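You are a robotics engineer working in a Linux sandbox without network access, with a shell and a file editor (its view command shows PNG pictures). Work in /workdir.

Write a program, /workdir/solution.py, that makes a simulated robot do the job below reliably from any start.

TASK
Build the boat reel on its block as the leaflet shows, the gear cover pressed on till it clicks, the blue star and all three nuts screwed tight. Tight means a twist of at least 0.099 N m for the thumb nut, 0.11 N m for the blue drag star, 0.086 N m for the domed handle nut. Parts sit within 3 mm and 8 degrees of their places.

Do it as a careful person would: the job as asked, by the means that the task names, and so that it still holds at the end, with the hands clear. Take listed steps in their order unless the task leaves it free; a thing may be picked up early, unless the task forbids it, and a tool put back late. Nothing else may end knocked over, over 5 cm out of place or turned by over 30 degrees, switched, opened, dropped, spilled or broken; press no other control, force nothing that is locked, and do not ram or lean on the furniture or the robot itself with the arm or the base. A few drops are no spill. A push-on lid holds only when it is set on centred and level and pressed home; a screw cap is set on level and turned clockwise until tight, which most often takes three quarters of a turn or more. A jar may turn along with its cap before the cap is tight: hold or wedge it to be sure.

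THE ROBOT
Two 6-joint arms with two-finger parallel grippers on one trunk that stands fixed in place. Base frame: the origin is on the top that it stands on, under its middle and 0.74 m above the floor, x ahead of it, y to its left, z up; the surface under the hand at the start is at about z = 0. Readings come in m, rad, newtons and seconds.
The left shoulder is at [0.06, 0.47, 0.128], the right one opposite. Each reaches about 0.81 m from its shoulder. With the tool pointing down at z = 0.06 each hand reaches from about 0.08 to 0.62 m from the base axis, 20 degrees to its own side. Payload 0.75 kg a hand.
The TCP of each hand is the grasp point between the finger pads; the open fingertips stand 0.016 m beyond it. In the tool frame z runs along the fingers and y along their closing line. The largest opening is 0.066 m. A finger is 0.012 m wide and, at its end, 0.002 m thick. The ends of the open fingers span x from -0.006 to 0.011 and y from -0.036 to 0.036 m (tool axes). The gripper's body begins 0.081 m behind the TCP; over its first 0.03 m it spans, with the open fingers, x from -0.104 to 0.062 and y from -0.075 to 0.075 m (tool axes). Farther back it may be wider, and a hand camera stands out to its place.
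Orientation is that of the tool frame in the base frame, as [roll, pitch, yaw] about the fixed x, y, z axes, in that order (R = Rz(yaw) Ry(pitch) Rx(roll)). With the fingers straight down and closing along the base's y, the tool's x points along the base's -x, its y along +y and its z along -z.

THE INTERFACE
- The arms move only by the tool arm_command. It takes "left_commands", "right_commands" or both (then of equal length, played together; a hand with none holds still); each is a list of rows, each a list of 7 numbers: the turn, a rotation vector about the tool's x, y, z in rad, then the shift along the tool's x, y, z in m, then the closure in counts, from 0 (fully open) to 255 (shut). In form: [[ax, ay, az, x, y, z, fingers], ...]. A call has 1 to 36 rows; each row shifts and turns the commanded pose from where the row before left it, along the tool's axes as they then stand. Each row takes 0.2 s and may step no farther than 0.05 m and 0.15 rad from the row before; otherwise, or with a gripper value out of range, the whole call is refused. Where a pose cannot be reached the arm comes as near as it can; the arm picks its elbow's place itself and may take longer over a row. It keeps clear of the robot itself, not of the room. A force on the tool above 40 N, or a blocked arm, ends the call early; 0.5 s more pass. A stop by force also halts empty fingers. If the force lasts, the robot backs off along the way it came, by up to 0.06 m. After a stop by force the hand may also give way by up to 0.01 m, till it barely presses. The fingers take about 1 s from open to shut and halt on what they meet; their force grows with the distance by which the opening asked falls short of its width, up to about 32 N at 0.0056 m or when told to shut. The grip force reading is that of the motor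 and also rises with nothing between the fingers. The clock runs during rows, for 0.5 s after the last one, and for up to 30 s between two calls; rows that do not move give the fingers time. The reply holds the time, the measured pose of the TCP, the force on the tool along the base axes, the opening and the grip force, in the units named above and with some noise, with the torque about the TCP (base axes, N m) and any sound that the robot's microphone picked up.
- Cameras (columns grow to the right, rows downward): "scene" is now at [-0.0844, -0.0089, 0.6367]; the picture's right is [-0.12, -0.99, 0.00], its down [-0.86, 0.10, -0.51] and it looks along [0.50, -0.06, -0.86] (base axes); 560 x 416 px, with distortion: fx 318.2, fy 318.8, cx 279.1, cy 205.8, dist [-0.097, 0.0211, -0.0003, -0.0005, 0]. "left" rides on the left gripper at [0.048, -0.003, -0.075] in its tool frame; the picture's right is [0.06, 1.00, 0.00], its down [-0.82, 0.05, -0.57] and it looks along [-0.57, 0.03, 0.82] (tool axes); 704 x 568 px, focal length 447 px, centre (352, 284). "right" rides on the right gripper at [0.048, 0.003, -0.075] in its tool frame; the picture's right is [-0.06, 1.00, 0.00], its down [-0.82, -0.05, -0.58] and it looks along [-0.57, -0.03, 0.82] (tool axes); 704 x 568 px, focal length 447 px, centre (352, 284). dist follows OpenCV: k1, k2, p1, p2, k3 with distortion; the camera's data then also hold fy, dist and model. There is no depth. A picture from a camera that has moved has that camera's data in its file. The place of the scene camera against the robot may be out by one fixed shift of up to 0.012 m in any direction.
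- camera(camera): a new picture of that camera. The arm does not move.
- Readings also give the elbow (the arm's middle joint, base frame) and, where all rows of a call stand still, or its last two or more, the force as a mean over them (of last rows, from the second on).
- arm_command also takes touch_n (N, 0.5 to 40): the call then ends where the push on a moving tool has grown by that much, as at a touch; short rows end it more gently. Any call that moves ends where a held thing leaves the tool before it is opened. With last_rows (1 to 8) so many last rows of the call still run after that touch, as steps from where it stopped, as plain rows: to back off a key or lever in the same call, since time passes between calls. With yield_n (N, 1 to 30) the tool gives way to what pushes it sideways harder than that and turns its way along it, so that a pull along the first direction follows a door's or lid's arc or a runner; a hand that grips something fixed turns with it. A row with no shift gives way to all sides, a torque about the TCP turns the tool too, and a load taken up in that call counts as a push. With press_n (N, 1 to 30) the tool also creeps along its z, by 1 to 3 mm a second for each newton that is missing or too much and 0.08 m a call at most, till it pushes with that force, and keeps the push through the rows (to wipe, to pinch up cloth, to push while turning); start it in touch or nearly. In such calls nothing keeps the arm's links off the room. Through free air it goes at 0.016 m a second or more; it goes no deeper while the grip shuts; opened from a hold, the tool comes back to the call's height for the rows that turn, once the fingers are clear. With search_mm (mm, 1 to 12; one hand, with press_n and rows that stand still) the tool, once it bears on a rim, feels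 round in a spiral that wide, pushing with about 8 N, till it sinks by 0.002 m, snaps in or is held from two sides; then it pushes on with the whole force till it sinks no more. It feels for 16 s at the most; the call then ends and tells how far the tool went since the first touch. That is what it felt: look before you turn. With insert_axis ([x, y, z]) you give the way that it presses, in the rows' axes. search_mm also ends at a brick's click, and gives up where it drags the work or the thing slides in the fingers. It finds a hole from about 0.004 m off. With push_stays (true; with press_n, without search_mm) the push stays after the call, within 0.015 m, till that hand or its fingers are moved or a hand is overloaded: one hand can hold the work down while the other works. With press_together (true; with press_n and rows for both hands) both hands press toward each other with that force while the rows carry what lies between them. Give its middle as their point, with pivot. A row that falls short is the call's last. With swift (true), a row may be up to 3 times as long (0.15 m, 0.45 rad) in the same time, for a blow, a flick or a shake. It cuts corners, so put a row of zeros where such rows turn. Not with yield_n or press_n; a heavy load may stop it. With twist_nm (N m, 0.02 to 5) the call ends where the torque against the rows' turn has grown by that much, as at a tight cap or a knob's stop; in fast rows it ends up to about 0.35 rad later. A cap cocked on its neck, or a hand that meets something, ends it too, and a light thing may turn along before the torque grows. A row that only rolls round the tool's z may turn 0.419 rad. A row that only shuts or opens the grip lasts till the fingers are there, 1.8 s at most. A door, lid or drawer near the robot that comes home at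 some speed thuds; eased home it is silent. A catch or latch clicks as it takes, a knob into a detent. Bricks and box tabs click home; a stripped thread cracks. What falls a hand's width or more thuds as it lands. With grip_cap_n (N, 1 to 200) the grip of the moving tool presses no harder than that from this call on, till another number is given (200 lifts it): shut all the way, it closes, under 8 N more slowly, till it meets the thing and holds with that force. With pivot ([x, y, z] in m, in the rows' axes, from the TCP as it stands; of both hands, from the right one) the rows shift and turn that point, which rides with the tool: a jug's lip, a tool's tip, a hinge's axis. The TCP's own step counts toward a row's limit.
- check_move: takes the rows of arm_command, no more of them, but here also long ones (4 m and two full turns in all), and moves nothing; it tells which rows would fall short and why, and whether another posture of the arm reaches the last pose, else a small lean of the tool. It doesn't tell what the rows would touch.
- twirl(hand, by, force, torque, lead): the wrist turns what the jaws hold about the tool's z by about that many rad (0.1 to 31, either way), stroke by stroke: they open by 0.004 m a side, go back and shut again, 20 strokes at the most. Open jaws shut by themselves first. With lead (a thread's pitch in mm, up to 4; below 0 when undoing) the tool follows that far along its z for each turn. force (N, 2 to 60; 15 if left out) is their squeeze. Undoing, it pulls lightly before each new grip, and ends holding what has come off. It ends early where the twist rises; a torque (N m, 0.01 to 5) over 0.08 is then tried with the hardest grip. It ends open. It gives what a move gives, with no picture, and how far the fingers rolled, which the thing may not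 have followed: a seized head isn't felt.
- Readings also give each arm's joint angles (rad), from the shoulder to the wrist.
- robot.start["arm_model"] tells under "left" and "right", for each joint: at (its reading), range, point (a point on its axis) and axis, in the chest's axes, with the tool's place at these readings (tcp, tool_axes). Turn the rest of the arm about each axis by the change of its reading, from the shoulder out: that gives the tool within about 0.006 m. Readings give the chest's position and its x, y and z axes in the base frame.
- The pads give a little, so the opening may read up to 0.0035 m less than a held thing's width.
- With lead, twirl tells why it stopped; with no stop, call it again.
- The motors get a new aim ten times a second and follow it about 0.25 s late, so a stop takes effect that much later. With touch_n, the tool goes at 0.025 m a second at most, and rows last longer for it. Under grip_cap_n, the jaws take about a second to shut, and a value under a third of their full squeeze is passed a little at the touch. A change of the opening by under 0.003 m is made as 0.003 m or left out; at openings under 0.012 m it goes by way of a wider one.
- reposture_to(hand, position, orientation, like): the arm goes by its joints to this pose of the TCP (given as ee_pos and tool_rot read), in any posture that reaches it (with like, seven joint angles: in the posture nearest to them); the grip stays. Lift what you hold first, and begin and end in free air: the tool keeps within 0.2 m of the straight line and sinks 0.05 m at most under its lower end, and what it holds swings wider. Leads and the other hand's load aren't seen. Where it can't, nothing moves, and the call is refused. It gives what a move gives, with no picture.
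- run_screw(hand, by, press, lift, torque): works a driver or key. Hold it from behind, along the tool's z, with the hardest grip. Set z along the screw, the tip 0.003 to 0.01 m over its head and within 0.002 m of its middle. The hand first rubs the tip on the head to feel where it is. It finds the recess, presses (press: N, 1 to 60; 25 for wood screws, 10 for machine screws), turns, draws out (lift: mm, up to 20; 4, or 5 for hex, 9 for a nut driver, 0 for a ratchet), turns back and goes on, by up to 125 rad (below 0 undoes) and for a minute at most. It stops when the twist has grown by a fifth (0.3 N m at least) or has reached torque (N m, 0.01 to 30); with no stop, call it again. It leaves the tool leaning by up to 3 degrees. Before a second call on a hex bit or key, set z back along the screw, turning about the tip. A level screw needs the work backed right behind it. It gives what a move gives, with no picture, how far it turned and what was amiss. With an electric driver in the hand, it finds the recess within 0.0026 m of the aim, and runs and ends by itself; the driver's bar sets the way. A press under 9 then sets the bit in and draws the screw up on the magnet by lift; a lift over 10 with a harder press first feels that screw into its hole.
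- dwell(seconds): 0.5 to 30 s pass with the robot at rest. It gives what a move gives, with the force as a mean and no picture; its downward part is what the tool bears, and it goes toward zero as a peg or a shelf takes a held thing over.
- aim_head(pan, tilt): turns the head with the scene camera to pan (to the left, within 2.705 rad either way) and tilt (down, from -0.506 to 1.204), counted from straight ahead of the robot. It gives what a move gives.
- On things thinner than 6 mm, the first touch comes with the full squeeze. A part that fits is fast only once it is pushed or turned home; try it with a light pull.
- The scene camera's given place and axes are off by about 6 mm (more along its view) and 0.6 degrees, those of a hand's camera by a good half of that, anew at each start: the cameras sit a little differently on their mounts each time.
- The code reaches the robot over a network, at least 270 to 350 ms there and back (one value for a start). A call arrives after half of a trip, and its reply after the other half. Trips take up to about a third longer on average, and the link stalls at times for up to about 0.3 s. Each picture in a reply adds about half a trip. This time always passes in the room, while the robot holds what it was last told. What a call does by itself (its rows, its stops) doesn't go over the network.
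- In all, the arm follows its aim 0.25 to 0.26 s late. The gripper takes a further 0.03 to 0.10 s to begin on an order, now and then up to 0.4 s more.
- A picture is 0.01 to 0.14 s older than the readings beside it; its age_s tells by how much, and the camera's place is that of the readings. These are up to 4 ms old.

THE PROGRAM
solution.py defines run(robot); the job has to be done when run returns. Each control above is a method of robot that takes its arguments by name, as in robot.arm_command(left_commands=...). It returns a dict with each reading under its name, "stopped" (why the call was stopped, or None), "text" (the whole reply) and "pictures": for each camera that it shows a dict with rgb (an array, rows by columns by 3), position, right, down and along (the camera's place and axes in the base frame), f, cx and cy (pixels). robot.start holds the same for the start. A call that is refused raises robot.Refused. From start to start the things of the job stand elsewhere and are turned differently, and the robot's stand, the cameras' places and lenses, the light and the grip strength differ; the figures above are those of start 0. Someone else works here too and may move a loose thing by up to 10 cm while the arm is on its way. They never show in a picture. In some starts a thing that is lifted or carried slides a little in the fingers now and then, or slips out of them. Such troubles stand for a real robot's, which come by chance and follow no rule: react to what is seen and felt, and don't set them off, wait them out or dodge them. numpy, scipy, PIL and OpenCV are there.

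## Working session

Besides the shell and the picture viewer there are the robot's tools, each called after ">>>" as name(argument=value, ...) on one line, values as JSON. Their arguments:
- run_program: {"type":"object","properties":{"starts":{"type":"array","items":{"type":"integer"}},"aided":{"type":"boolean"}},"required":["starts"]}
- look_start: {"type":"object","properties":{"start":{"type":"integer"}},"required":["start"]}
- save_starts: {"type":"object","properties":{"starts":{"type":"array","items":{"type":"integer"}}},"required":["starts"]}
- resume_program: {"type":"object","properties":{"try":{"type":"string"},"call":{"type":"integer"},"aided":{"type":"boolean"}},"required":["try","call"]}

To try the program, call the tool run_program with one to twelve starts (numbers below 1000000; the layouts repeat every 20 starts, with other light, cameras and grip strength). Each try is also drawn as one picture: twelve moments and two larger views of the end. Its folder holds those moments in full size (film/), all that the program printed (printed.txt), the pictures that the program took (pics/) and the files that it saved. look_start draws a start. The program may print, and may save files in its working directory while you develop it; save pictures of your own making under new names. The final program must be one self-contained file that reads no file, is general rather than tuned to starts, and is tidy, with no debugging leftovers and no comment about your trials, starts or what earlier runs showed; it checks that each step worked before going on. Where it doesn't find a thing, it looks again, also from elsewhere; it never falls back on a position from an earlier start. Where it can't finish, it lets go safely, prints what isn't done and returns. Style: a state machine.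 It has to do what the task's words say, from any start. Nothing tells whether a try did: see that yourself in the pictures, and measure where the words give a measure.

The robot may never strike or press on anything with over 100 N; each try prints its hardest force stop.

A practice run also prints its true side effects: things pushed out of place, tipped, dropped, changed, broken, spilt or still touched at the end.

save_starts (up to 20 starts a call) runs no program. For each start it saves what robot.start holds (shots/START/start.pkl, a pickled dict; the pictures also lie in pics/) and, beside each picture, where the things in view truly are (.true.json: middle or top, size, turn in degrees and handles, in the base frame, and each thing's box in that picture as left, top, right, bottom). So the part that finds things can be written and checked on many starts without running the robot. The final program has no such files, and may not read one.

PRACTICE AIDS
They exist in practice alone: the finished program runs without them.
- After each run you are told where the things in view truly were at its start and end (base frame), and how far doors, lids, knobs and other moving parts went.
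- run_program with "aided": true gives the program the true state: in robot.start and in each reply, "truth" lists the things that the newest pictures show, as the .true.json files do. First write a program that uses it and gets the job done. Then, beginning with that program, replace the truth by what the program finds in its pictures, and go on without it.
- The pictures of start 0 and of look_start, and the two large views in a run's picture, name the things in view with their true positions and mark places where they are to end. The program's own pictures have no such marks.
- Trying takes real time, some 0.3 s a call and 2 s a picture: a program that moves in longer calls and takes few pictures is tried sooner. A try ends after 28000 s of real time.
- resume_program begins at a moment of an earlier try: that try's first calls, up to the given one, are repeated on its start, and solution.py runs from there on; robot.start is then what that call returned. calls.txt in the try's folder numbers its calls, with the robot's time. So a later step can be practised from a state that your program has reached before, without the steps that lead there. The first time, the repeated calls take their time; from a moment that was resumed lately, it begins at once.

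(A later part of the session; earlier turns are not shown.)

```bash
cd /workdir; cat src/80_job.py src/70_hand.py
```

```text
# ---------------------------------------------------------------- the job, as a state machine

State = enum.Enum("State", "SET_UP SEARCH CHOOSE PICK CARRY SET_DOWN FIT PRESS SCREW CHECK RECOVER FINISH END")

PATIENCE = 10


class Job:
    """Each state is a method that gives the next state. Trouble in any of them leads to RECOVER."""

    def __init__(self, robot):
        self.robot, self.cell = robot, None
        self.todo, self.awkward = list(SEATS), None
        self.hand, self.plan, self.grasp = None, None, None
        self.views, self.hints, self.lost_at = [], [], None
        self.troubles, self.picks, self.carries, self.shun = 0, 0, 0, []

    def run(self):
        state = State.SET_UP
        while state is not State.END:
            try:
                state = getattr(self, state.name.lower())()
            except (Trouble, self.robot.Refused) as trouble:
                print(f"{state.name}: {trouble}")
                self.troubles += 1
                state = State.END if state is State.FINISH else State.RECOVER if self.troubles < PATIENCE else State.FINISH
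        left = [seat.kind for seat in self.todo]
        print("Not done: " + ", ".join(left) if left else "The reel is built.")

    def set_up(self):
        """Find the board, and learn the errors of both arms and their cameras."""
        cell = Cell(self.robot)
        cell.find_board()
        self.views = [view for arm in cell.arms for view in cell.calibrate(arm)]
        self.cell = cell
        return State.SEARCH

    def search(self):
        """Look for the parts whose place is not known; a second time more thoroughly."""
        cell = self.cell
        for thorough in (False, True):
            search = Search(cell, self.lost_at, thorough)
            for view in self.views:
                search.study(view)
            for kind, host, places in self.hints + [(kind, cell.board, [kind.stand]) for kind in cell.missing if kind.stand]:
                if search.lacks(kind):
                    search.expect(kind, host, places)
            search.run()
            self.views = []
            if not cell.missing or (self.awkward is not None and self.loose(self.todo[0])):
                break
        self.hints = [hint for hint in self.hints if hint[0] in cell.missing]
        return State.CHOOSE

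    def loose(self, seat):
        return [part for part in self.cell.parts if part.kind.name == seat.kind and not part.seat]

    def choose(self):
        """Decide on the next part and how to take it."""
        cell, self.hand = self.cell, None
        if not self.todo:
            return State.FINISH
        seat, gone = self.todo[0], [part for part in cell.parts if part.doubts >= 2 and not part.seat]
        if gone:
            return self.give_up(gone[0], [(cell.board, [gone[0].pose])])
        if not self.loose(seat):
            self.troubles += 2
            raise Trouble(f"the {seat.kind} is not to be found")
        if self.awkward is None:
            self.awkward = [part for part in cell.parts if cell.hard_to_get_later(part)]
        while self.awkward:
            part = self.awkward.pop()
            if part in cell.parts and self.plan_for([part], cell.seat_for(part), straight=False):
                return State.PICK
        for part in self.loose(seat):
            state = self.go_on_from_pin(part, seat)
            if state:
                return state
        self.picks += 1
        if self.picks > 14 or not self.plan_for(self.loose(seat), seat):
            part, self.troubles = self.loose(seat)[0], self.troubles + 2
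            self.give_up(part, [(cell.board, [part.pose])])
            raise Trouble(f"there is no way to take the {seat.kind}")
        return State.PICK

    def give_up(self, part, hints):
        """Forget where the part is. The search will try the hints first."""
        self.lost_at = part.pose(part.kind.middle)
        self.hints += [(part.kind, host, places) for host, places in hints
                       if np.linalg.norm((host.pose(places[0].p) - part.pose.p)[:2]) < 0.04]
        self.cell.lose(part)
        return State.SEARCH

    def plan_for(self, parts, seat, straight=True):
        """Plan for the easiest of the parts. Tells whether there is a way."""
        cell, options = self.cell, []
        for part in parts:
            plan = Plan(cell.arms, cell.terrain(part), part.kind, seat, cell.place_of(seat), straight)
            grasp = plan.grasp(part.pose, self.shun)
            options += [(plan, grasp, part)] * bool(grasp)
        if options:
            self.plan, self.grasp, part = min(options, key=lambda option: option[0].cost)
            self.hand = Handling(cell, self.grasp[0], part)
        return bool(options)

    def go_on_from_pin(self, part, seat):
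        """The state to go on with if the part is far enough down its pin already."""
        cell, fastened = self.cell, part.kind.torque or part.kind.snaps
        if not cell.sits_on(part, seat, seat.leave + SEATED if fastened else SEATED):
            return None
        part.hand_to(cell.frame)
        if not fastened:
            return self.mounted(part)
        self.hand = Handling(cell, min(cell.arms, key=lambda arm: upright(arm, part.pose(part.kind.grip), TIP * UP)[0]), part)
        self.hand.seat = seat
        return State.SCREW if part.kind.torque else State.PRESS

    def pick(self):
        self.carries = 0
        self.hand.pick(*self.grasp[1:])
        return State.CARRY

    def carry(self):
        """Bring the part over its pin, or over a place from where it can be taken better."""
        hand = self.hand
        self.carries += 1
        self.plan.straight &= self.carries < 4
        way = self.plan.destination(hand.arm, hand.part.place.value.inv())
        if not way or self.carries > 6:
            hand.put_back()
            raise Trouble(f"the {hand.kind.name} lay badly in the fingers")
        hand.seat, hand.target = way
        if not hand.carry(hand.seat.top + 2 * MM if hand.seat else 4 * MM):
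            return State.CARRY
        return State.FIT if hand.seat else State.SET_DOWN

    def set_down(self):
        self.hand.set_down()
        return State.CHOOSE

    def fit(self):
        hand = self.hand
        hand.slide_on()
        return State.SCREW if hand.kind.torque else State.PRESS if hand.kind.snaps else State.CHECK

    def press(self):
        self.hand.snap_on()
        return State.CHECK

    def screw(self):
        self.hand.screw()
        return State.CHECK

    def check(self):
        """Let go, and count the part as mounted once it is seen on its seat."""
        self.hand.leave_seated()
        return self.mounted(self.hand.part)

    def mounted(self, part):
        self.cell.mount(part, self.todo.pop(0))
        self.troubles, self.picks, self.shun = 0, 0, []
        for arm in self.cell.arms:
            arm.clicked = False
        return State.CHOOSE

    def recover(self):
        """Go on with a part that is still in the hand; otherwise get clear and look for it anew."""
        cell, hand = self.cell, self.hand
        if not cell:
            return State.SET_UP
        if not hand:
            return State.SEARCH
        arm, part = hand.arm, hand.part
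        if hand.origin and part.carrier is None and (arm.stopped or np.linalg.norm(arm.pose.p - hand.origin.p) < 0.01):
            self.shun.append((arm, hand.origin.R))
        if part.carrier is arm and hand.home:
            return State.CHECK
        if part.carrier is arm:
            arm.grip(0)
        if hand.held:
            hand.lift_off()
        if hand.held and hand.firm:
            return State.CARRY
        if hand.held:
            hand.put_back()
        self.hand, state = None, self.give_up(part, hand.hints())
        hand.withdraw()
        return state

    def finish(self):
        """Empty the hands and take them away."""
        hand = self.hand
        if hand and hand.held:
            hand.lift_off()
            hand.put_back()
        elif hand:
            hand.withdraw()
        if self.cell and self.cell.working:
            self.cell.travel(self.cell.working, self.cell.parking(self.cell.working))
        return State.END


def run(robot):
    Job(robot).run()
# ---------------------------------------------------------------- handling one part

PITCH, THICKEST_PIN = 1 * MM, 8 * MM
LONG_STROKE, SHORT_STROKE = 4.9, 0.6
FIRST_ROLL, LAST_ROLL = -2.2, 2.8


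class Handling:
    """What one arm does with one part."""

    def __init__(self, cell, arm, part):
        self.cell, self.arm, self.part, self.kind = cell, arm, part, part.kind
        self.seat, self.target, self.width = None, Pose(), part.kind.width
        self.origin, self.rest, self.steady, self.puzzles = None, part.pose, None, 0

    @property
    def place(self):
        """Where the part is to go: target counts from its seat, if it has one."""
        return self.cell.place_of(self.seat) * self.target if self.seat else self.target

    @property
    def offset(self):
        """The part's pose as seen from where it is to go."""
        return self.place.inv() * self.part.pose

    @property
    def height(self):
        return self.offset.p[2] if self.seat else self.part.pose.p[2] - self.place.p[2]

    @property
    def held(self):
        return self.part.carrier is self.arm and self.arm.gap > THICKEST_PIN

    @property
    def firm(self):
        """Whether the fingers are shut across the part as they should be."""
        return -4.5 * MM < self.arm.gap - self.width < 3 * MM and self.puzzles < 2

    @property
    def home(self):
        return self.kind.snaps and self.cell.clicked

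    def holding(self, up):
        """The tool pose at which the held part is that far over its place. On the pin, the tool keeps a steady orientation."""
        place = self.place.shifted(up * (self.place.R[:, 2] if self.seat else UP))
        if self.steady is None:
            return place * self.part.place.value.inv()
        return Pose(place.p - self.steady @ self.part.place.value.p, self.steady)

    def lowest(self, up):
        """The least height, from up on, at which the fingers that hold the part stay clear of all else."""
        tool = self.holding(up)
        room = self.cell.terrain(self.part).headroom(self.kind.fingers, tool.p[None], tool.R[None], (1,))[0][0]
        return up + np.clip(1 * MM - room, 0, SLACK)

    def look(self):
        view = self.cell.look(self.arm)
        share, length = view.support[self.part]
        may_slide = self.held or (self.part.carrier is self.cell.frame and self.kind.twins != ROUND)
        if may_slide and share < 0.62 and length > 8:
            self.refind(view)
        elif self.part in view.absent:
            raise Trouble(f"the {self.kind.name} is not where it was")

    def slides(self):
        """Poses that the part may have slid to: between the fingers, or round its pin."""
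        if not self.held:
            return [self.part.pose * Pose(R=rot_z(spin * DEG)) for spin in range(-36, 37, 6)]
        pad = self.arm.pose * Pose(np.array([2.5, 0, 12]) * MM)
        ways = [*itertools.product((-3.5, 0, 3.5), (-3, 0, 3, 6), range(-24, 25, 12)),
                *((0, 0, side * turn) for side in (1, -1) for turn in (36, 48, 60))]
        return [pad * Pose(np.array([x, 0, z]) * MM, rot_y(turn * DEG) @ rot_z(spin * DEG)) * pad.inv() * self.part.pose
                for x, z, turn in ways for spin in ((0,) if self.kind.twins == ROUND else (0, -7, 7))]

    def refind(self, view):
        """The part fits the picture poorly: see whether it has slid to where it fits clearly better."""
        part, known = self.part, [body for body in self.cell.bodies() if body is not self.part]
        fits = [Sighting(self.kind, pose, k > 0, [view], known) for k, pose in enumerate([part.pose] + self.slides())]
        best = max(fits, key=lambda fit: fit.worth - 0.08 * fit.tipped)
        if best.worth > FAINT and (best.tipped or part in view.absent):
            part.place.value = part.carrier.pose.inv() * best.pose
            self.cell.belief.forget(part.place, spread(1, 2))
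            self.cell.look(self.arm)
        elif view.support[part][0] < 0.38:
            self.puzzles += 1
            raise Trouble(f"the {self.kind.name} is not to be made out")

    def check(self):
        if self.arm.stopped or (self.part.carrier is self.arm and not self.held):
            raise Trouble(f"the move with the {self.kind.name} was cut short")

    def opening(self, tool):
        """The widest handy gap for which the fingers have room at this tool pose."""
        terrain = self.cell.terrain(self.part)
        for spare in (14, 11, 8, 6):
            gap = min(self.width + spare * MM, OPEN)
            if terrain.headroom(finger_points(self.width, gap), tool.p[None], tool.R[None], (3,))[0][0] > 0.9 * MM:
                break
        return gap

    def reach(self, goal, gap):
        """Come down to a tool pose, which goal() gives anew after each look, with the fingers that far apart."""
        def over(up):
            return goal().shifted(up * approach(goal().R))

        self.cell.travel(self.arm, over(HOVER))
        self.arm.grip(gap, 0)
        for up, pace in ((0.4 * HOVER, 0.01), (0, 0.005)):
            self.look()
            self.arm.go(over(up), pace=pace)
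            self.check()

    def close(self):
        self.arm.grip(0)
        if not self.firm:
            raise Trouble(f"the fingers did not close on the {self.kind.name}")

    def pick(self, likeness, hold):
        arm, part = self.arm, self.part
        part.place.value, self.width, self.origin = likeness, hold.width, likeness * hold
        self.reach(lambda: part.pose * hold, self.opening(self.origin))
        self.look()
        arm.settle(part.pose * hold, TIP * UP, 0.6 * MM, 3)
        self.close()
        part.hand_to(arm)
        part.loosen(0.7, 1.5, 0.4)
        self.look()
        self.rise(0.025)
        self.check()
        part.loosen(0.4, 1, 0.3)
        self.look()

    def rise(self, way):
        self.arm.go(self.arm.pose.shifted(way * approach(self.arm.pose.R)), pace=0.008)

    def carry(self, up):
        """Bring the part over its place. Tells whether it still lies in the fingers as before."""
        before, self.steady = self.part.place.value, None
        self.cell.travel(self.arm, self.holding(up + 12 * MM))
        self.check()
        self.part.loosen(0.6, 1.5, 0.4)
        self.look()
        slide = before.inv() * self.part.place.value
        if np.linalg.norm(slide(self.kind.grip) - self.kind.grip) > 2 * MM or slide.tilt > 4 * DEG:
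            return False
        self.arm.go(self.holding(up + 1 * MM), pace=0.005)
        self.check()
        self.part.loosen(0.2, 0.5)
        self.look()
        return True

    def centre(self, up):
        """Hold the part exactly over its place."""
        for _ in range(3):
            self.arm.settle(self.holding(up), self.part.place.value.p, 0.35 * MM, 4)
            self.check()
            self.look()
            if np.linalg.norm(self.offset.p[:2]) < 0.45 * MM:
                break

    def lower(self, up):
        """Lower the part to about that height, a short way at a time, as long as it follows."""
        count = math.ceil(max(self.height - up - 3 * MM, 0) / (15 * MM))
        for step in np.linspace(self.height, up, count + 1)[1:]:
            self.arm.go(self.holding(step), pace=2.5 * MM, free=False)
            self.check()
            if self.height > step + 6 * MM:
                break

    def ease_down(self, up):
        """Lower the part by its last few millimetres, as straight as the arm can."""
        point = self.part.place.value.p
        if 0.5 * MM < self.height - up < 12 * MM:
            self.arm.edge(self.holding(up)(point) - self.arm.pose(point), point=point, free=False)
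            self.check()

    def press(self, force, **options):
        """Push straight down on the part's place."""
        axis = self.arm.pose.R.T @ -self.place.R[:, 2]
        self.arm.send([self.arm.still] * (2 if options else 15), press_n=force, insert_axis=axis.tolist(), **options)
        self.part.loosen(0.7, 2)
        self.cell.jolt()
        if not self.home:
            self.look()

    def slide_on(self):
        """Lower the part along its pin. It is centred over each rim, and feels for the way where it catches there."""
        seat = self.seat
        self.centre(seat.top + 2 * MM)
        self.steady, leave = self.holding(0).R, self.lowest(seat.leave)
        for rim in seat.rims:
            if self.height > rim + 5 * MM:
                self.lower(rim + 3 * MM)
                self.centre(rim + 2 * MM)
            self.ease_down(max(rim - 5 * MM, leave - 1.5 * MM))
            self.pass_down(max(rim - 1.7 * MM, leave + 1 * MM))
        self.lower(leave + 2 * MM)
        self.ease_down(leave - 1 * MM * bool(self.kind.torque))
        if self.kind.torque:
            self.pass_down(leave + 2.5 * MM)

    def pass_down(self, height):
        """See to it that the part is below that height, and upright."""
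        if self.height > height:
            self.press(6, search_mm=2)
        if self.height > height or self.offset.tilt > 7 * DEG:
            raise Trouble(f"the {self.kind.name} does not go on to its pin")

    def set_down(self):
        """Stand or lay the part on the board, and see where it has come to rest."""
        part, middle = self.part, self.kind.middle
        self.ease_down(self.lowest(-1 * MM))
        self.let_go()
        R = turn_between(part.pose.R @ self.target.R[2], UP) @ part.pose.R
        part.place.value = Pose(np.r_[part.pose(middle)[:2], self.target(middle)[2]] - R @ middle, R)
        self.cell.belief.forget(part.place, spread(1.2, 1, 0.4, 3))
        self.look()

    def let_go(self):
        """Open the fingers and rise clear of the part."""
        self.arm.grip(self.opening(self.arm.pose), 1)
        if self.part.carrier is self.arm:
            self.part.hand_to(self.seat and self.cell.frame)
        self.rise(0.03)

    def lift_off(self):
        """Raise the held part, so far that it is off its pin if it was on it."""
        near = self.seat and np.linalg.norm(self.offset.p[:2]) < 0.02
        self.rise(max(self.seat.top - self.height if near else 0, 0) + 0.012)

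    def put_back(self):
        """Let the part go just over where it was taken from, however it lies in the fingers."""
        points = (self.origin * self.part.place.value)(self.part.shape.skin)
        up = max((self.cell.terrain().height(points) - points[:, 2]).max(), 0) + 1 * MM
        self.seat = None
        self.cell.travel(self.arm, self.origin.shifted((up + HOVER) * UP))
        self.arm.go(self.origin.shifted(up * UP), pace=0.005, free=False)
        self.let_go()

    def withdraw(self):
        """Get the hand clear of whatever it has shut on."""
        if self.arm.closure == 255:
            self.arm.grip(self.arm.gap + 8 * MM, 1)
        self.rise(0.035)

    def hints(self):
        """Hosts and places on them where the part may be once it is out of the hand: on its pin, level or wedged, or where it lay."""
        frame, hints = self.cell.frame, [(self.cell.board, [self.rest])]
        if not self.seat:
            return hints
        seat, heights = frame.pose.inv() * self.place, np.arange(0, self.seat.top + 2 * MM, 3 * MM)
        yaws = [self.offset.yaw + turn for turn in (0, -0.3, 0.3, -0.6, 0.6)][:1 if self.kind.twins == ROUND else None]
        tilts = [rot(rot_z(way * DEG)[0] * tilt * DEG) for tilt, step in ((12, 60), (28, 45)) for way in range(0, 360, step)]
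        return [(frame, [seat * Pose(up * UP, rot_z(yaw)) for up in heights for yaw in yaws]),
                (frame, [seat * Pose(up * UP, R @ rot_z(yaws[0])) for up in heights[1::2] for R in tilts])] + hints

    def leave_seated(self):
        """Let go, and see whether the part has come to lie on its seat."""
        part = self.part
        self.let_go()
        part.place.value = self.cell.frame.pose.inv() * self.place * Pose(R=rot_z(self.offset.yaw))
        self.cell.belief.forget(part.place, spread(0.5, 1, 1.5, 2))
        self.cell.jolt()
        self.look()
        if not self.cell.sits_on(part, self.seat, SEATED):
            raise Trouble(f"the {self.kind.name} does not sit on its seat")

    def snap_on(self):
        """Press the cover home till it clicks: in the grip first, then with the fingertips on its top."""
        arm, part = self.arm, self.part
        for force in (20, 24):
            if self.held and not self.home:
                self.press(force)
        if not self.home:
            if self.held:
                self.let_go()
            top = (self.kind.height + 3 * MM) * UP
            R = upright(arm, part.pose(top), TIP * UP)[1]
            R = R @ rot_z(wrap(Pose(R=R @ DOWN).yaw - part.pose.yaw, math.pi))
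            self.reach(lambda: Pose(part.pose(top) - R @ (TIP * UP), R), 0.025)
            self.press(30)
            self.rise(0.035)
        if not self.home:
            raise Trouble(f"the {self.kind.name} has not clicked")

    def _rolled(self, R, roll, pivot, sunk=0.0):
        """The tool rolled from the orientation R, with its point pivot on the part's axis."""
        R = R @ rot_z(roll)
        return Pose(self.place([0, 0, max(self.height - sunk, 0) + self.kind.grip[2]]) - R @ pivot, R)

    def _stroke(self, poses, twist):
        """Turn the nut by leading the tool through the poses. Tells whether the twist stopped it."""
        arm, part, first, roll = self.arm, self.part, self.arm.pose, self.arm.roll
        arm.drive([arm.joints_for(pose.p, pose.R) for pose in poses], free=False, rest=3, twist_nm=twist)
        turned = arm.roll - roll + wrap(-Pose(R=arm.pose.R @ first.R.T).yaw - arm.roll + roll)
        sunk = min(turned * PITCH / (2 * math.pi), max(self.height, 0))
        part.place.value *= Pose(-sunk * UP, rot_z(-turned))
        part.loosen(0.2, 0.5, 0.5, 4)
        self.cell.jolt()
        if arm.stopped and "torque" not in arm.stopped:
            raise Trouble(f"the stroke with the {self.kind.name} was cut short")
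        return bool(arm.stopped)

    def _regrip(self, R, roll, pivot):
        """Open, go round the nut to about that roll and take it anew."""
        arm, kind, centred = self.arm, self.kind, pivot * [1, 0, 1]
        gap = min(2 * kind.radius + 10 * MM, OPEN)
        if kind.twins != ROUND:
            roll += wrap(Pose(R=R @ rot_z(roll) @ DOWN).yaw - self.part.pose.yaw + 0.3, 2 * math.pi / kind.twins) - 0.3
        if np.linalg.norm(arm.pose(pivot) - self._rolled(R, roll, pivot)(pivot)) > 0.015:
            self.reach(lambda: self._rolled(R, roll, pivot), gap)
        else:
            arm.grip(gap, 0)
            if abs(roll - arm.roll) > 0.3:
                arm.settle(self._rolled(R, arm.roll, centred).shifted(3 * MM * UP), centred, 1 * MM, 2)
                arm.roll_to(roll)
        self.look()
        arm.settle(self._rolled(R, roll, pivot), pivot, 0.8 * MM, 3)
        self.close()

    def screw(self):
        """Turn the nut down its thread in long strokes, make sure of the stop, then tighten it twice.

        Each stroke has a fresh grip, except on a star that is down: that can no longer turn to meet the fingers.
        """
        arm, part, kind = self.arm, self.part, self.kind
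        if self.held:
            part.hand_to(self.cell.frame)
            axis = Pose(part.pose.p, self.place.R)
            poses = (axis * Pose(-turn * PITCH / (2 * math.pi) * UP, rot_z(-turn)) * axis.inv() * arm.pose
                     for turn in np.arange(0.144, LONG_STROKE, 0.144))
            poses = list(itertools.takewhile(lambda pose: arm.room(pose.p, pose.R) > 0.01, poses))
            if len(poses) > 2:
                self._stroke(poses, 1.5 * kind.torque)
        pivot = np.array([0.5 * MM, -kind.grip[1], TIP - kind.depth * MM])
        R = upright(arm, self.place((self.seat.leave / 2 + kind.grip[2]) * UP), pivot)[1]
        stops, long_strokes = 0, 0
        while stops < 4:
            long_strokes += not stops
            if long_strokes > 16:
                raise Trouble(f"the {kind.name} does not get tight")
            if not (stops and kind.twins != ROUND and self.height < 1.7 * MM and arm.roll < LAST_ROLL - SHORT_STROKE):
                pivot[0] = 2.5 * MM if stops else 0.5 * MM
                self._regrip(R, arm.roll if stops and arm.roll < 1.2 else FIRST_ROLL, pivot)
            way, step = (SHORT_STROKE, 0.06) if stops else (min(LONG_STROKE, LAST_ROLL - arm.roll), 0.144)
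            stopped = self._stroke([self._rolled(R, arm.roll + turn, pivot, turn * PITCH / (2 * math.pi))
                                    for turn in np.arange(step, way, step)], (1.3 if stops < 2 else 2.1) * kind.torque)
            stops = stops + 1 if stopped or stops >= 2 else 0
```

```bash
cd /workdir; cat src/60_cell.py src/52_kinds.py
```

```text
# ---------------------------------------------------------------- the work place

FAR, NEAR = 0.27, 0.175


class Trouble(Exception):
    """A step did not work."""


class Part(Placed):
    """One of the reel's parts. It has a seat once it is mounted."""

    def __init__(self, belief, kind, pose, sigma):
        super().__init__(belief, kind.shape, pose, sigma)
        self.kind, self.seat, self.doubts = kind, None, 0

    def loosen(self, *sigmas, **more):
        self.belief.loosen(self.place, spread(*sigmas, **more))


class Cell:
    """The robot and what it knows of its surroundings, in the board's axes."""

    def __init__(self, robot):
        self.robot, self.belief, self.kinds = robot, Belief(), make_kinds()
        self.arms = [Arm(robot, side, self.belief) for side in ("left", "right")]
        self.parts, self.missing, self.working = [], [self.kinds[seat.kind] for seat in SEATS], None
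        self.board = Placed(self.belief, board_shape(), Pose(), np.zeros(6))
        self.frame = Placed(self.belief, frame_shape(), Pose(SPINDLE), spread(0.3, 0, 0, 0.2))
        self.leaflet = Placed(self.belief, leaflet_shape(), Pose([0.183, 0, 0]), np.array([10 * MM, 45 * MM, 0, 0, 0, 3 * DEG]))
        self.base, self.ground = Pose(), None

    def find_board(self):
        """Spread the arms, look down with the head and set up the board's axes."""
        for arm in self.arms:
            arm.renew_aim()
            arm.go(self.parking(arm), pace=0.04)
        for pan, tilt, ahead in ((0, 1.1, 0.28), (0.15, 1.0, 0.36), (-0.15, 1.2, 0.22)):
            self.robot.aim_head(pan=pan, tilt=tilt)
            view, belief = View(self.robot.camera(camera="scene")["pictures"]["scene"]), Belief()
            board = Placed(belief, self.board.shape, Pose([ahead, 0, 0]), spread(60, 0, 0, 6))
            head = Placed(belief, None, view.pose, spread(7, 0.5))
            if belief.lock_on(view, head, [board])[0][0] > 0.7:
                break
        else:
            raise Trouble("the board is not to be seen")
        self.base = board.pose.inv()
        for arm in self.arms:
            arm.base.value = self.base
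        head = Placed(self.belief, None, self.base * head.pose, spread(3, 0.5))
        self.belief.absorb(view, head, [self.board, self.frame])
        self.belief.lock_on(view, head, [self.leaflet])
        self.belief.loosen(self.leaflet.place, spread(1.5, 0, 0, 0.4))
        self.map_ground()

    def map_ground(self):
        self.ground = Terrain.bare([arm.base.value * Pose(SHOULDER * [1, arm.mirror, 0]) for arm in self.arms], self.leaflet.pose)

    def calibrate(self, arm):
        """Learn where the camera sits on the hand and what the joints' readings are off by. Gives the views."""
        out, backdrop = -arm.mirror, View(self.robot.start["pictures"][arm.side])
        backdrop.rgb = np.maximum(backdrop.rgb, arm.picture().rgb)
        for x, y, yaw in ((0.0, 0.12, 1.2), (0.02, 0.1, 1.8), (-0.04, 0.16, 0.8)):
            self.travel(arm, Pose([x, out * y, 0.24], level(arm.mirror * yaw)))
            view, before = arm.picture(), self.belief.snapshot()
            backdrop.rgb = np.maximum(backdrop.rgb, view.rgb)
            if self.belief.lock_on(backdrop, arm.camera, [arm.fingers])[0][0] > 0.88:
                arm.mask_fingers(view)
                if self.belief.lock_on(view, arm.camera, [self.board, self.frame])[1][0] > 0.65:
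                    break
            self.belief.restore(before)
        else:
            raise Trouble(f"the {arm.side} hand's camera does not show what it should")
        views = []
        for x, y, z, yaw in ((-0.03, 0.07, 0.19, 1.2), (-0.04, 0.04, 0.17, 2.4), (-0.04, 0.03, 0.16, 0.0),
                             (0.04, 0.12, 0.12, 2.0), (-0.05, 0.15, 0.11, 1.4)):
            arm.go(Pose([x, out * y, z], level(arm.mirror * yaw)))
            views.append(self.look(arm))
            if len(views) == 1:
                arm.learn_friction()
        self.map_ground()
        return views

    @staticmethod
    def parking(arm):
        return arm.base.value * Pose([0.32, -0.47 * arm.mirror, 0.24], DOWN)

    @property
    def clicked(self):
        return any(arm.clicked for arm in self.arms)

    def bodies(self):
        return [self.board, self.frame, self.leaflet, *self.parts]

    def terrain(self, without=None, more=()):
        standing = [part for part in self.parts if part is not without and part.carrier not in self.arms]
        return Terrain(self.ground, [self.frame, *standing, *more])

    def place_of(self, seat):
        """The pose of a part that sits on this seat."""
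        host = next((part for part in self.parts if part.kind.name == seat.host and part.seat), None)
        if seat.host != "frame" and not host:
            return self.place_of(next(other for other in SEATS if other.kind == seat.host)) * Pose(seat.point)
        return (host or self.frame).pose * Pose(seat.point)

    def seat_for(self, part):
        return [seat for seat in SEATS if seat.kind == part.kind.name][-1]

    def sits_on(self, part, seat, height):
        """Whether the part is on the seat's pin, turned the right way and no farther up than height."""
        offsets = [self.place_of(seat).inv() * pose for pose in part.kind.likenesses(part.pose)]
        return any(np.linalg.norm(offset.p[:2]) < SEATED and -SEATED < offset.p[2] < height and offset.tilt < 7 * DEG
                   and (part.kind.torque or part.kind.twins == ROUND or abs(offset.yaw) < 5 * DEG) for offset in offsets)

    def mount(self, part, seat):
        """Count the part as seated: level, and fast on the frame. What lies under it may have been drawn along."""
        for other in self.parts:
            if other.seat and seat.host == "frame":
                other.loosen(0.2, 0, 0, 0.4)
        place = self.place_of(seat)
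        offset = place.inv() * part.pose
        part.place.value = self.frame.pose.inv() * place * Pose(offset.p * [1, 1, 0], rot_z(offset.yaw))
        part.seat, part.carrier = seat, self.frame
        self.belief.forget(part.place, spread(0.4, 0.15, 0.6, 1))

    def hard_to_get_later(self, part):
        """Whether the growing reel will be in the way of taking the part, so that it is better moved now."""
        if np.linalg.norm((part.pose.p - SPINDLE)[:2]) > 0.15:
            return False
        seat = self.seat_for(part)
        built = [Body(self.kinds[other.kind].shape, self.place_of(other)) for other in SEATS[:SEATS.index(seat)]]
        later = Plan(self.arms, self.terrain(part, built), part.kind, seat, self.place_of(seat))
        later.grasp(part.pose)
        if later.cost < 8:
            return False
        now = Plan(self.arms, self.terrain(part), part.kind, seat, self.place_of(seat), straight=False)
        now.grasp(part.pose)
        return now.cost < later.cost - 1

    def add(self, sighting):
        tipped = sighting.tipped
        self.parts.append(Part(self.belief, sighting.kind, sighting.pose, spread(1.2, 3 if tipped else 0.5, 1.5 if tipped else 0.4, 2)))
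        self.missing.remove(sighting.kind)

    def lose(self, part):
        self.parts.remove(part)
        self.missing.append(part.kind)

    def jolt(self):
        """The frame's block stands loose, and may have shifted under a touch."""
        self.belief.loosen(self.frame.place, spread(0.4, 0, 0, 0.3))

    def find_frame(self, view, arm):
        """See whether the picture shows the frame pushed out of its place."""
        before, reel = self.belief.snapshot(), [self.frame] + [part for part in self.parts if part.seat]
        for shift, turn in ((4, 2.5), (12, 8)):
            self.belief.loosen(self.frame.place, spread(shift, 0, 0, turn))
            shares, lengths = np.transpose(self.belief.lock_on(view, arm.camera, reel, self.parts))
            if shares @ lengths > max(0.66 * lengths.sum() + 5, 60):
                return
            self.belief.restore(before)

    def look(self, arm):
        """Take a picture with the hand's camera and fit what is known to it. Parts that are not there are left out."""
        view, bodies, before = arm.picture(), self.bodies(), self.belief.snapshot()
        view.support = dict(zip(bodies, self.belief.absorb(view, arm.camera, bodies)))
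        if view.support[self.frame][1] > 50 and view.support[self.frame][0] < 0.5:
            self.belief.restore(before)
            self.find_frame(view, arm)
            before = self.belief.snapshot()
            view.support = dict(zip(bodies, self.belief.absorb(view, arm.camera, bodies)))
        view.absent = [body for body in bodies[2:] if view.support[body][1] > 8 and view.support[body][0] < 0.45]
        for part in self.parts:
            if view.support[part][1] > 16 and part.carrier is None and np.linalg.norm(part.pose.p - view.pose.p) < FAR:
                part.doubts = part.doubts + 1 if part in view.absent else 0
        if view.absent:
            self.belief.restore(before)
            self.belief.absorb(view, arm.camera, [body for body in bodies if body not in view.absent], view.absent)
        return view

    def peek(self, point, distance, terrain, shun=()):
        """A view of the point by the arm that gets the better one, from as near as it comes; or None."""
        options = [(*vantage(arm, terrain, point, distance, shun), arm) for arm in self.arms]
        cost, pose, arm = min(options, key=lambda option: option[0] + 0.7 * (option[2] is not self.working))
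        if cost == np.inf:
            return None
        with contextlib.suppress(Trouble):
            self.travel(arm, pose)
        if arm.closure:
            arm.grip(OPEN, 0)
        return self.look(arm)

    def travel(self, arm, goal):
        """Bring the tool to goal over all that stands in the way, with the other arm parked."""
        if self.working not in (arm, None):
            self.travel(self.working, self.parking(self.working))
        self.working = arm
        loads = [part.place.value(part.shape.skin[::23]) for part in self.parts if part.carrier is arm]
        arm.drive(route(arm, self.terrain(), goal, np.vstack([HAND_POINTS, finger_points(arm.gap, arm.gap), *loads])))
        if arm.stopped:
            raise Trouble("the arm was stopped on its way")
# ---------------------------------------------------------------- how each kind of part is held, and where it goes

LEANS = (0, -10, 10, -20, 20, -30, 30, -40, 40, 50)
SMALL_LEANS = (-3, 3, -5, 5, -7, 7, -8.5, 8.5)
TIPPING_LEANS = (-43, 47, -50, 90, -90, 130, 137, 140, -130, -133, -140, 180)
ROUND = 24


def rim_points(x0, x1, y0, y1, z, spacing):
    """Points round a level rectangle, in m; all is given in mm."""
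    xs, ys = (np.linspace(a, b, math.ceil((b - a) / spacing) + 1) for a, b in ((x0, x1), (y0, y1)))
    return np.array([(x, y, z) for x in xs for y in ys if x in (xs[0], xs[-1]) or y in (ys[0], ys[-1])]) * MM


def finger_points(width, gap):
    """The room that the fingers need to close from gap to width, in the tool frame."""
    one = np.vstack([rim_points(-2.6 - 0.358 * back, 7.6 + 0.2 * back, width * 500, gap * 500 + 2 + 0.447 * back,
                                16 - back, 5 + back / 5) for back in (0, 3, 7, 12, 18, 25, 33, 43, 55, 70)])
    return np.vstack([one, one * [1, -1, 1]])


HAND_POINTS = np.vstack(
    [rim_points(-28, 28, -75, 75, z, 15) for z in (-70, -95)] + [rim_points(-9, 9, -60, 60, -70, 15)]
    + [rim_points(-104, -28, -22, 22, z, 15) for z in (-85, -112, -140)]
    + [rim_points(36, 62, -20, 20, z, 14) for z in (-66, -100)]
    + [rim_points(-35, 35, -35, 35, z, 24) for z in (-130, -165, -200, -235)])
HAND_CORNERS = np.array([[-104, 0, -110], [62, 0, -80], [0, 75, -80], [0, -75, -80]]) * MM


class Hold(Pose):
    """The tool's pose in a part's axes, with the width between the fingers and a cost for being insecure."""

    def __init__(self, point, R, pad, width, cost):
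        super().__init__((np.array(point) - R @ pad) * MM, R)
        self.width, self.cost = width, cost


class Kind:
    """A kind of part. Lengths are given in mm.

    The fingers close across width at the point grip, along the part's y turned by each of sides, with
    their tips depth beyond it, or least at need. twins is the number of turns about z that leave the
    part the same. stand is the place (x, y, z) on the board that is made to hold it. spares are
    further grips, for need: each has a place along y, a width, a side and how far that may be off.
    """

    def __init__(self, name, shape, colour, width, grip, depth, least, twins=ROUND, sides=(0,), two_ended=False,
                 torque=0.0, snaps=False, stand=None, spares=()):
        self.name, self.shape, self.colour, self.width, self.twins = name, shape, colour, width * MM, twins
        self.stand = stand and Pose(np.array(stand) * MM)
        self.grip, self.depth, self.least, self.sides = np.array(grip) * MM, depth, least, sides
        self.two_ended, self.torque, self.snaps, self.spares = two_ended, torque, snaps, spares
        self.height, self.radius = shape.skin[:, 2].max(), np.linalg.norm(shape.skin[:, :2], axis=1).max()
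        self.middle = (shape.skin.min(axis=0) + shape.skin.max(axis=0)) / 2
        self.size = np.linalg.norm(shape.skin - self.middle, axis=1).max()
        self.rolls = twins == ROUND and self.height > 1.3 * self.radius
        self.fingers = finger_points(self.width, min(max(self.width, self.height * self.rolls) + 6 * MM, OPEN))
        leans = LEANS + SMALL_LEANS * bool(torque) + TIPPING_LEANS * bool(self.rolls)
        self.holds = [self._hold(side, lean, short, higher=(self.middle - self.grip)[2] / MM * (abs(lean) > 60))
                      for side in sides for lean in leans for short in (0, 2)]

    def _hold(self, side, lean, short, aside=0.0, higher=0.0, spin=0.0):
        R = rot_z((side + spin) * DEG) @ DOWN @ rot_y(lean * DEG)
        middle = 0.5 if self.torque and abs(lean) < 15 else 2.5
        cost = 0.4 * short + 0.15 * aside ** 2 + 0.1 * higher ** 2 + abs(wrap(side, 90)) / 20
        return Hold(self.grip / MM + higher * UP, R, [middle + aside, 0, 16 - self.depth + short], self.width, cost)

    def odd_holds(self, count=500):
        """Less usual holds, for a part in a tight spot: off the middle, shallow, or by its ends."""
        rng, holds = np.random.default_rng(0), []
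        for k in range(count):
            lean = rng.uniform(-180, 180) if self.rolls and k % 2 else rng.uniform(-45, 52)
            lying = 50 < abs(lean) < 130
            holds.append(self._hold(rng.choice(self.sides), lean, rng.uniform(0, self.depth - self.least), rng.uniform(-3, 3),
                                    rng.uniform(-3, 3) * lying, rng.uniform(-7.5, 7.5) * (self.twins == ROUND)))
            if self.rolls and k % 5 == 0:
                side, aside = rng.choice([1, -1]), rng.uniform(-3, 3)
                R = rot_z(rng.uniform(-0.8, 0.8)) @ np.array([[0, 0, 1], [side, 0, 0], [0, side, 0]])
                holds.append(Hold(self.height * 500 * UP, R, [2.5 + aside, 0, rng.uniform(11, 14)], self.height, 1 + 0.15 * aside ** 2))
        return holds

    def rough_holds(self):
        """Holds that only serve to fetch a part out of a corner: far leaning, askew, or by a spare grip."""
        rng, holds = np.random.default_rng(0), []
        grips = self.spares or [(self.grip[1] / MM, self.width / MM, side, 7.5 * (self.twins == ROUND)) for side in self.sides]
        for k in range(24000 // self.twins):
            y, width, side, leeway = grips[k % len(grips)]
            lean = rng.uniform(-180, 180) if self.rolls and k % 2 else rng.uniform(-54, 54)
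            short, aside = rng.uniform(0, self.depth - self.least), rng.uniform(-3, 3)
            bank = rng.uniform(-1, 1) * min(math.atan2(2 * (self.depth - self.least - short), width), 24 * DEG)
            R = rot_z((side + rng.uniform(-leeway, leeway)) * DEG) @ DOWN @ rot_x(bank) @ rot_y(lean * DEG)
            holds.append(Hold([0, y, self.grip[2] / MM], R, [2.5 + aside, 0, 16 - self.depth + short], width * MM,
                              6 + 0.4 * short + 0.15 * aside ** 2 + abs(y) / 10))
        return holds

    def ways(self):
        """The ways in which the part rests on a level top: for each, its orientations all round."""
        ways = [[np.eye(3)] if self.twins == ROUND else [rot_z(yaw * DEG) for yaw in range(0, 360 // self.twins, 15)]]
        if self.rolls:
            ways.append([rot_z(yaw * DEG) @ rot_y(math.pi / 2) for yaw in range(0, 180 if self.two_ended else 360, 15)])
        return ways + [[rot_y(math.pi)]] * (self.name == "thumb nut")

    def likenesses(self, pose):
        """The poses in which the part is the same as in this one. A round one gets its y level."""
        if self.twins == ROUND and pose.tilt > 2 * DEG:
            pose = pose * Pose(R=rot_z(math.atan2(pose.R[2, 1], pose.R[2, 0])))
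        ends = [Pose()] + [Pose([0, 0, self.height], rot_y(math.pi))] * self.two_ended
        return [pose * end * Pose(R=rot_z(2 * math.pi * k / self.twins)) for end in ends for k in range(self.twins)]


def make_kinds():
    return {kind.name: kind for kind in (
        Kind("spool", spool_shape(), ANY, 49.4, (0, 0, 32), 10, 5, two_ended=True),
        Kind("side plate", plate_shape(), RED, 57.4, (0, -9, 4), 6, 2, twins=1, sides=(90, -90), stand=(0, 189.6, 21)),
        Kind("thumb nut", thumb_nut_shape(), LIGHT, 15.8, (0, 0, 9.5), 5, 0, torque=0.099),
        Kind("main gear", gear_shape(), BRASS, 35.8, (0, 0, 6), 3.5, 0.5, two_ended=True, stand=(90, 170, 14)),
        Kind("pinion", pinion_shape(), LIGHT, 12.8, (0, 0, 8), 4.5, 0, two_ended=True),
        Kind("black disc", black_disc_shape(), DARK, 30, (0, 0, 2), 3.5, 0.5, two_ended=True, stand=(85, 85, 21)),
        Kind("steel disc", steel_disc_shape(), LIGHT, 30, (0, 0, 2), 3.5, 0.5, two_ended=True, stand=(85, 0, 21)),
        Kind("gear cover", cover_shape(), DARK, 47, (0, 1, 16), 8, -1, twins=1, sides=(90, -90, 75, 105, -75, -105),
             snaps=True, spares=((0, 47, 90, 26), (0, 47, -90, 26), (6.8, 60.5, 0, 10), (6.8, 60.5, 180, 10))),
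        Kind("sleeve", sleeve_shape(), BRASS, 13.8, (0, 0, 10.5), 4.5, 0, two_ended=True),
        Kind("drag star", star_shape(), BLUE, 42.2, (0, -4.9, 4.5), 5.5, 2, twins=5, sides=(0, 180), torque=0.11,
             stand=(-100, -194, 21)),
        Kind("crank", crank_shape(), ANY, 17.6, (0, 0, 2), 3.5, 0.5, twins=2, sides=(90,), stand=(80, -149.5, 21)),
        Kind("domed nut", domed_nut_shape(), BRASS, 15.8, (0, 0, 6), 3.5, 0.5, torque=0.086))}


class Seat:
    """Where a part goes: on a pin of the host, at (x, y, z) in the host's axes. Lengths are given in mm.

    rims are the heights of the ends and shoulders that it has to pass, and leave is how far over the
    seat it is let go or its thread starts.
    """

    def __init__(self, kind, host, x, y, z, rims, leave):
        self.kind, self.host, self.point = kind, host, np.array([x, y, z]) * MM
        self.rims, self.leave = [(rim - z) * MM for rim in rims], leave * MM
        self.top = self.rims[0]


SEATED = 2.6 * MM

# In the leaflet's order.
SEATS = (
    Seat("spool", "frame", 0, 0, 43.6, [106.4], 2),
    Seat("side plate", "frame", 0, 0, 84.5, [106.4, 102.3], 1.5),
    Seat("thumb nut", "frame", 21.9, 23.7, 92.5, [102.3], 6),
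    Seat("thumb nut", "frame", -21.9, 23.7, 92.5, [102.3], 6),
    Seat("main gear", "side plate", 0, -24.5, 8, [64, 53.5], 2),
    Seat("pinion", "frame", 0, 0, 92.5, [106.4, 101.5], 3),
    Seat("black disc", "side plate", 0, -24.5, 17, [64, 53.5], 5),
    Seat("steel disc", "side plate", 0, -24.5, 21, [64, 53.5], 3),
    Seat("gear cover", "side plate", 0, -24.5, 8, [64, 14], 2),
    Seat("sleeve", "side plate", 0, -24.5, 25, [64, 53.5], 4),
    Seat("drag star", "side plate", 0, -24.5, 41, [64, 53.5], 7),
    Seat("crank", "side plate", 0, -24.5, 53.5, [64], 2),
    Seat("domed nut", "side plate", 0, -24.5, 56.8, [64], 5))
```

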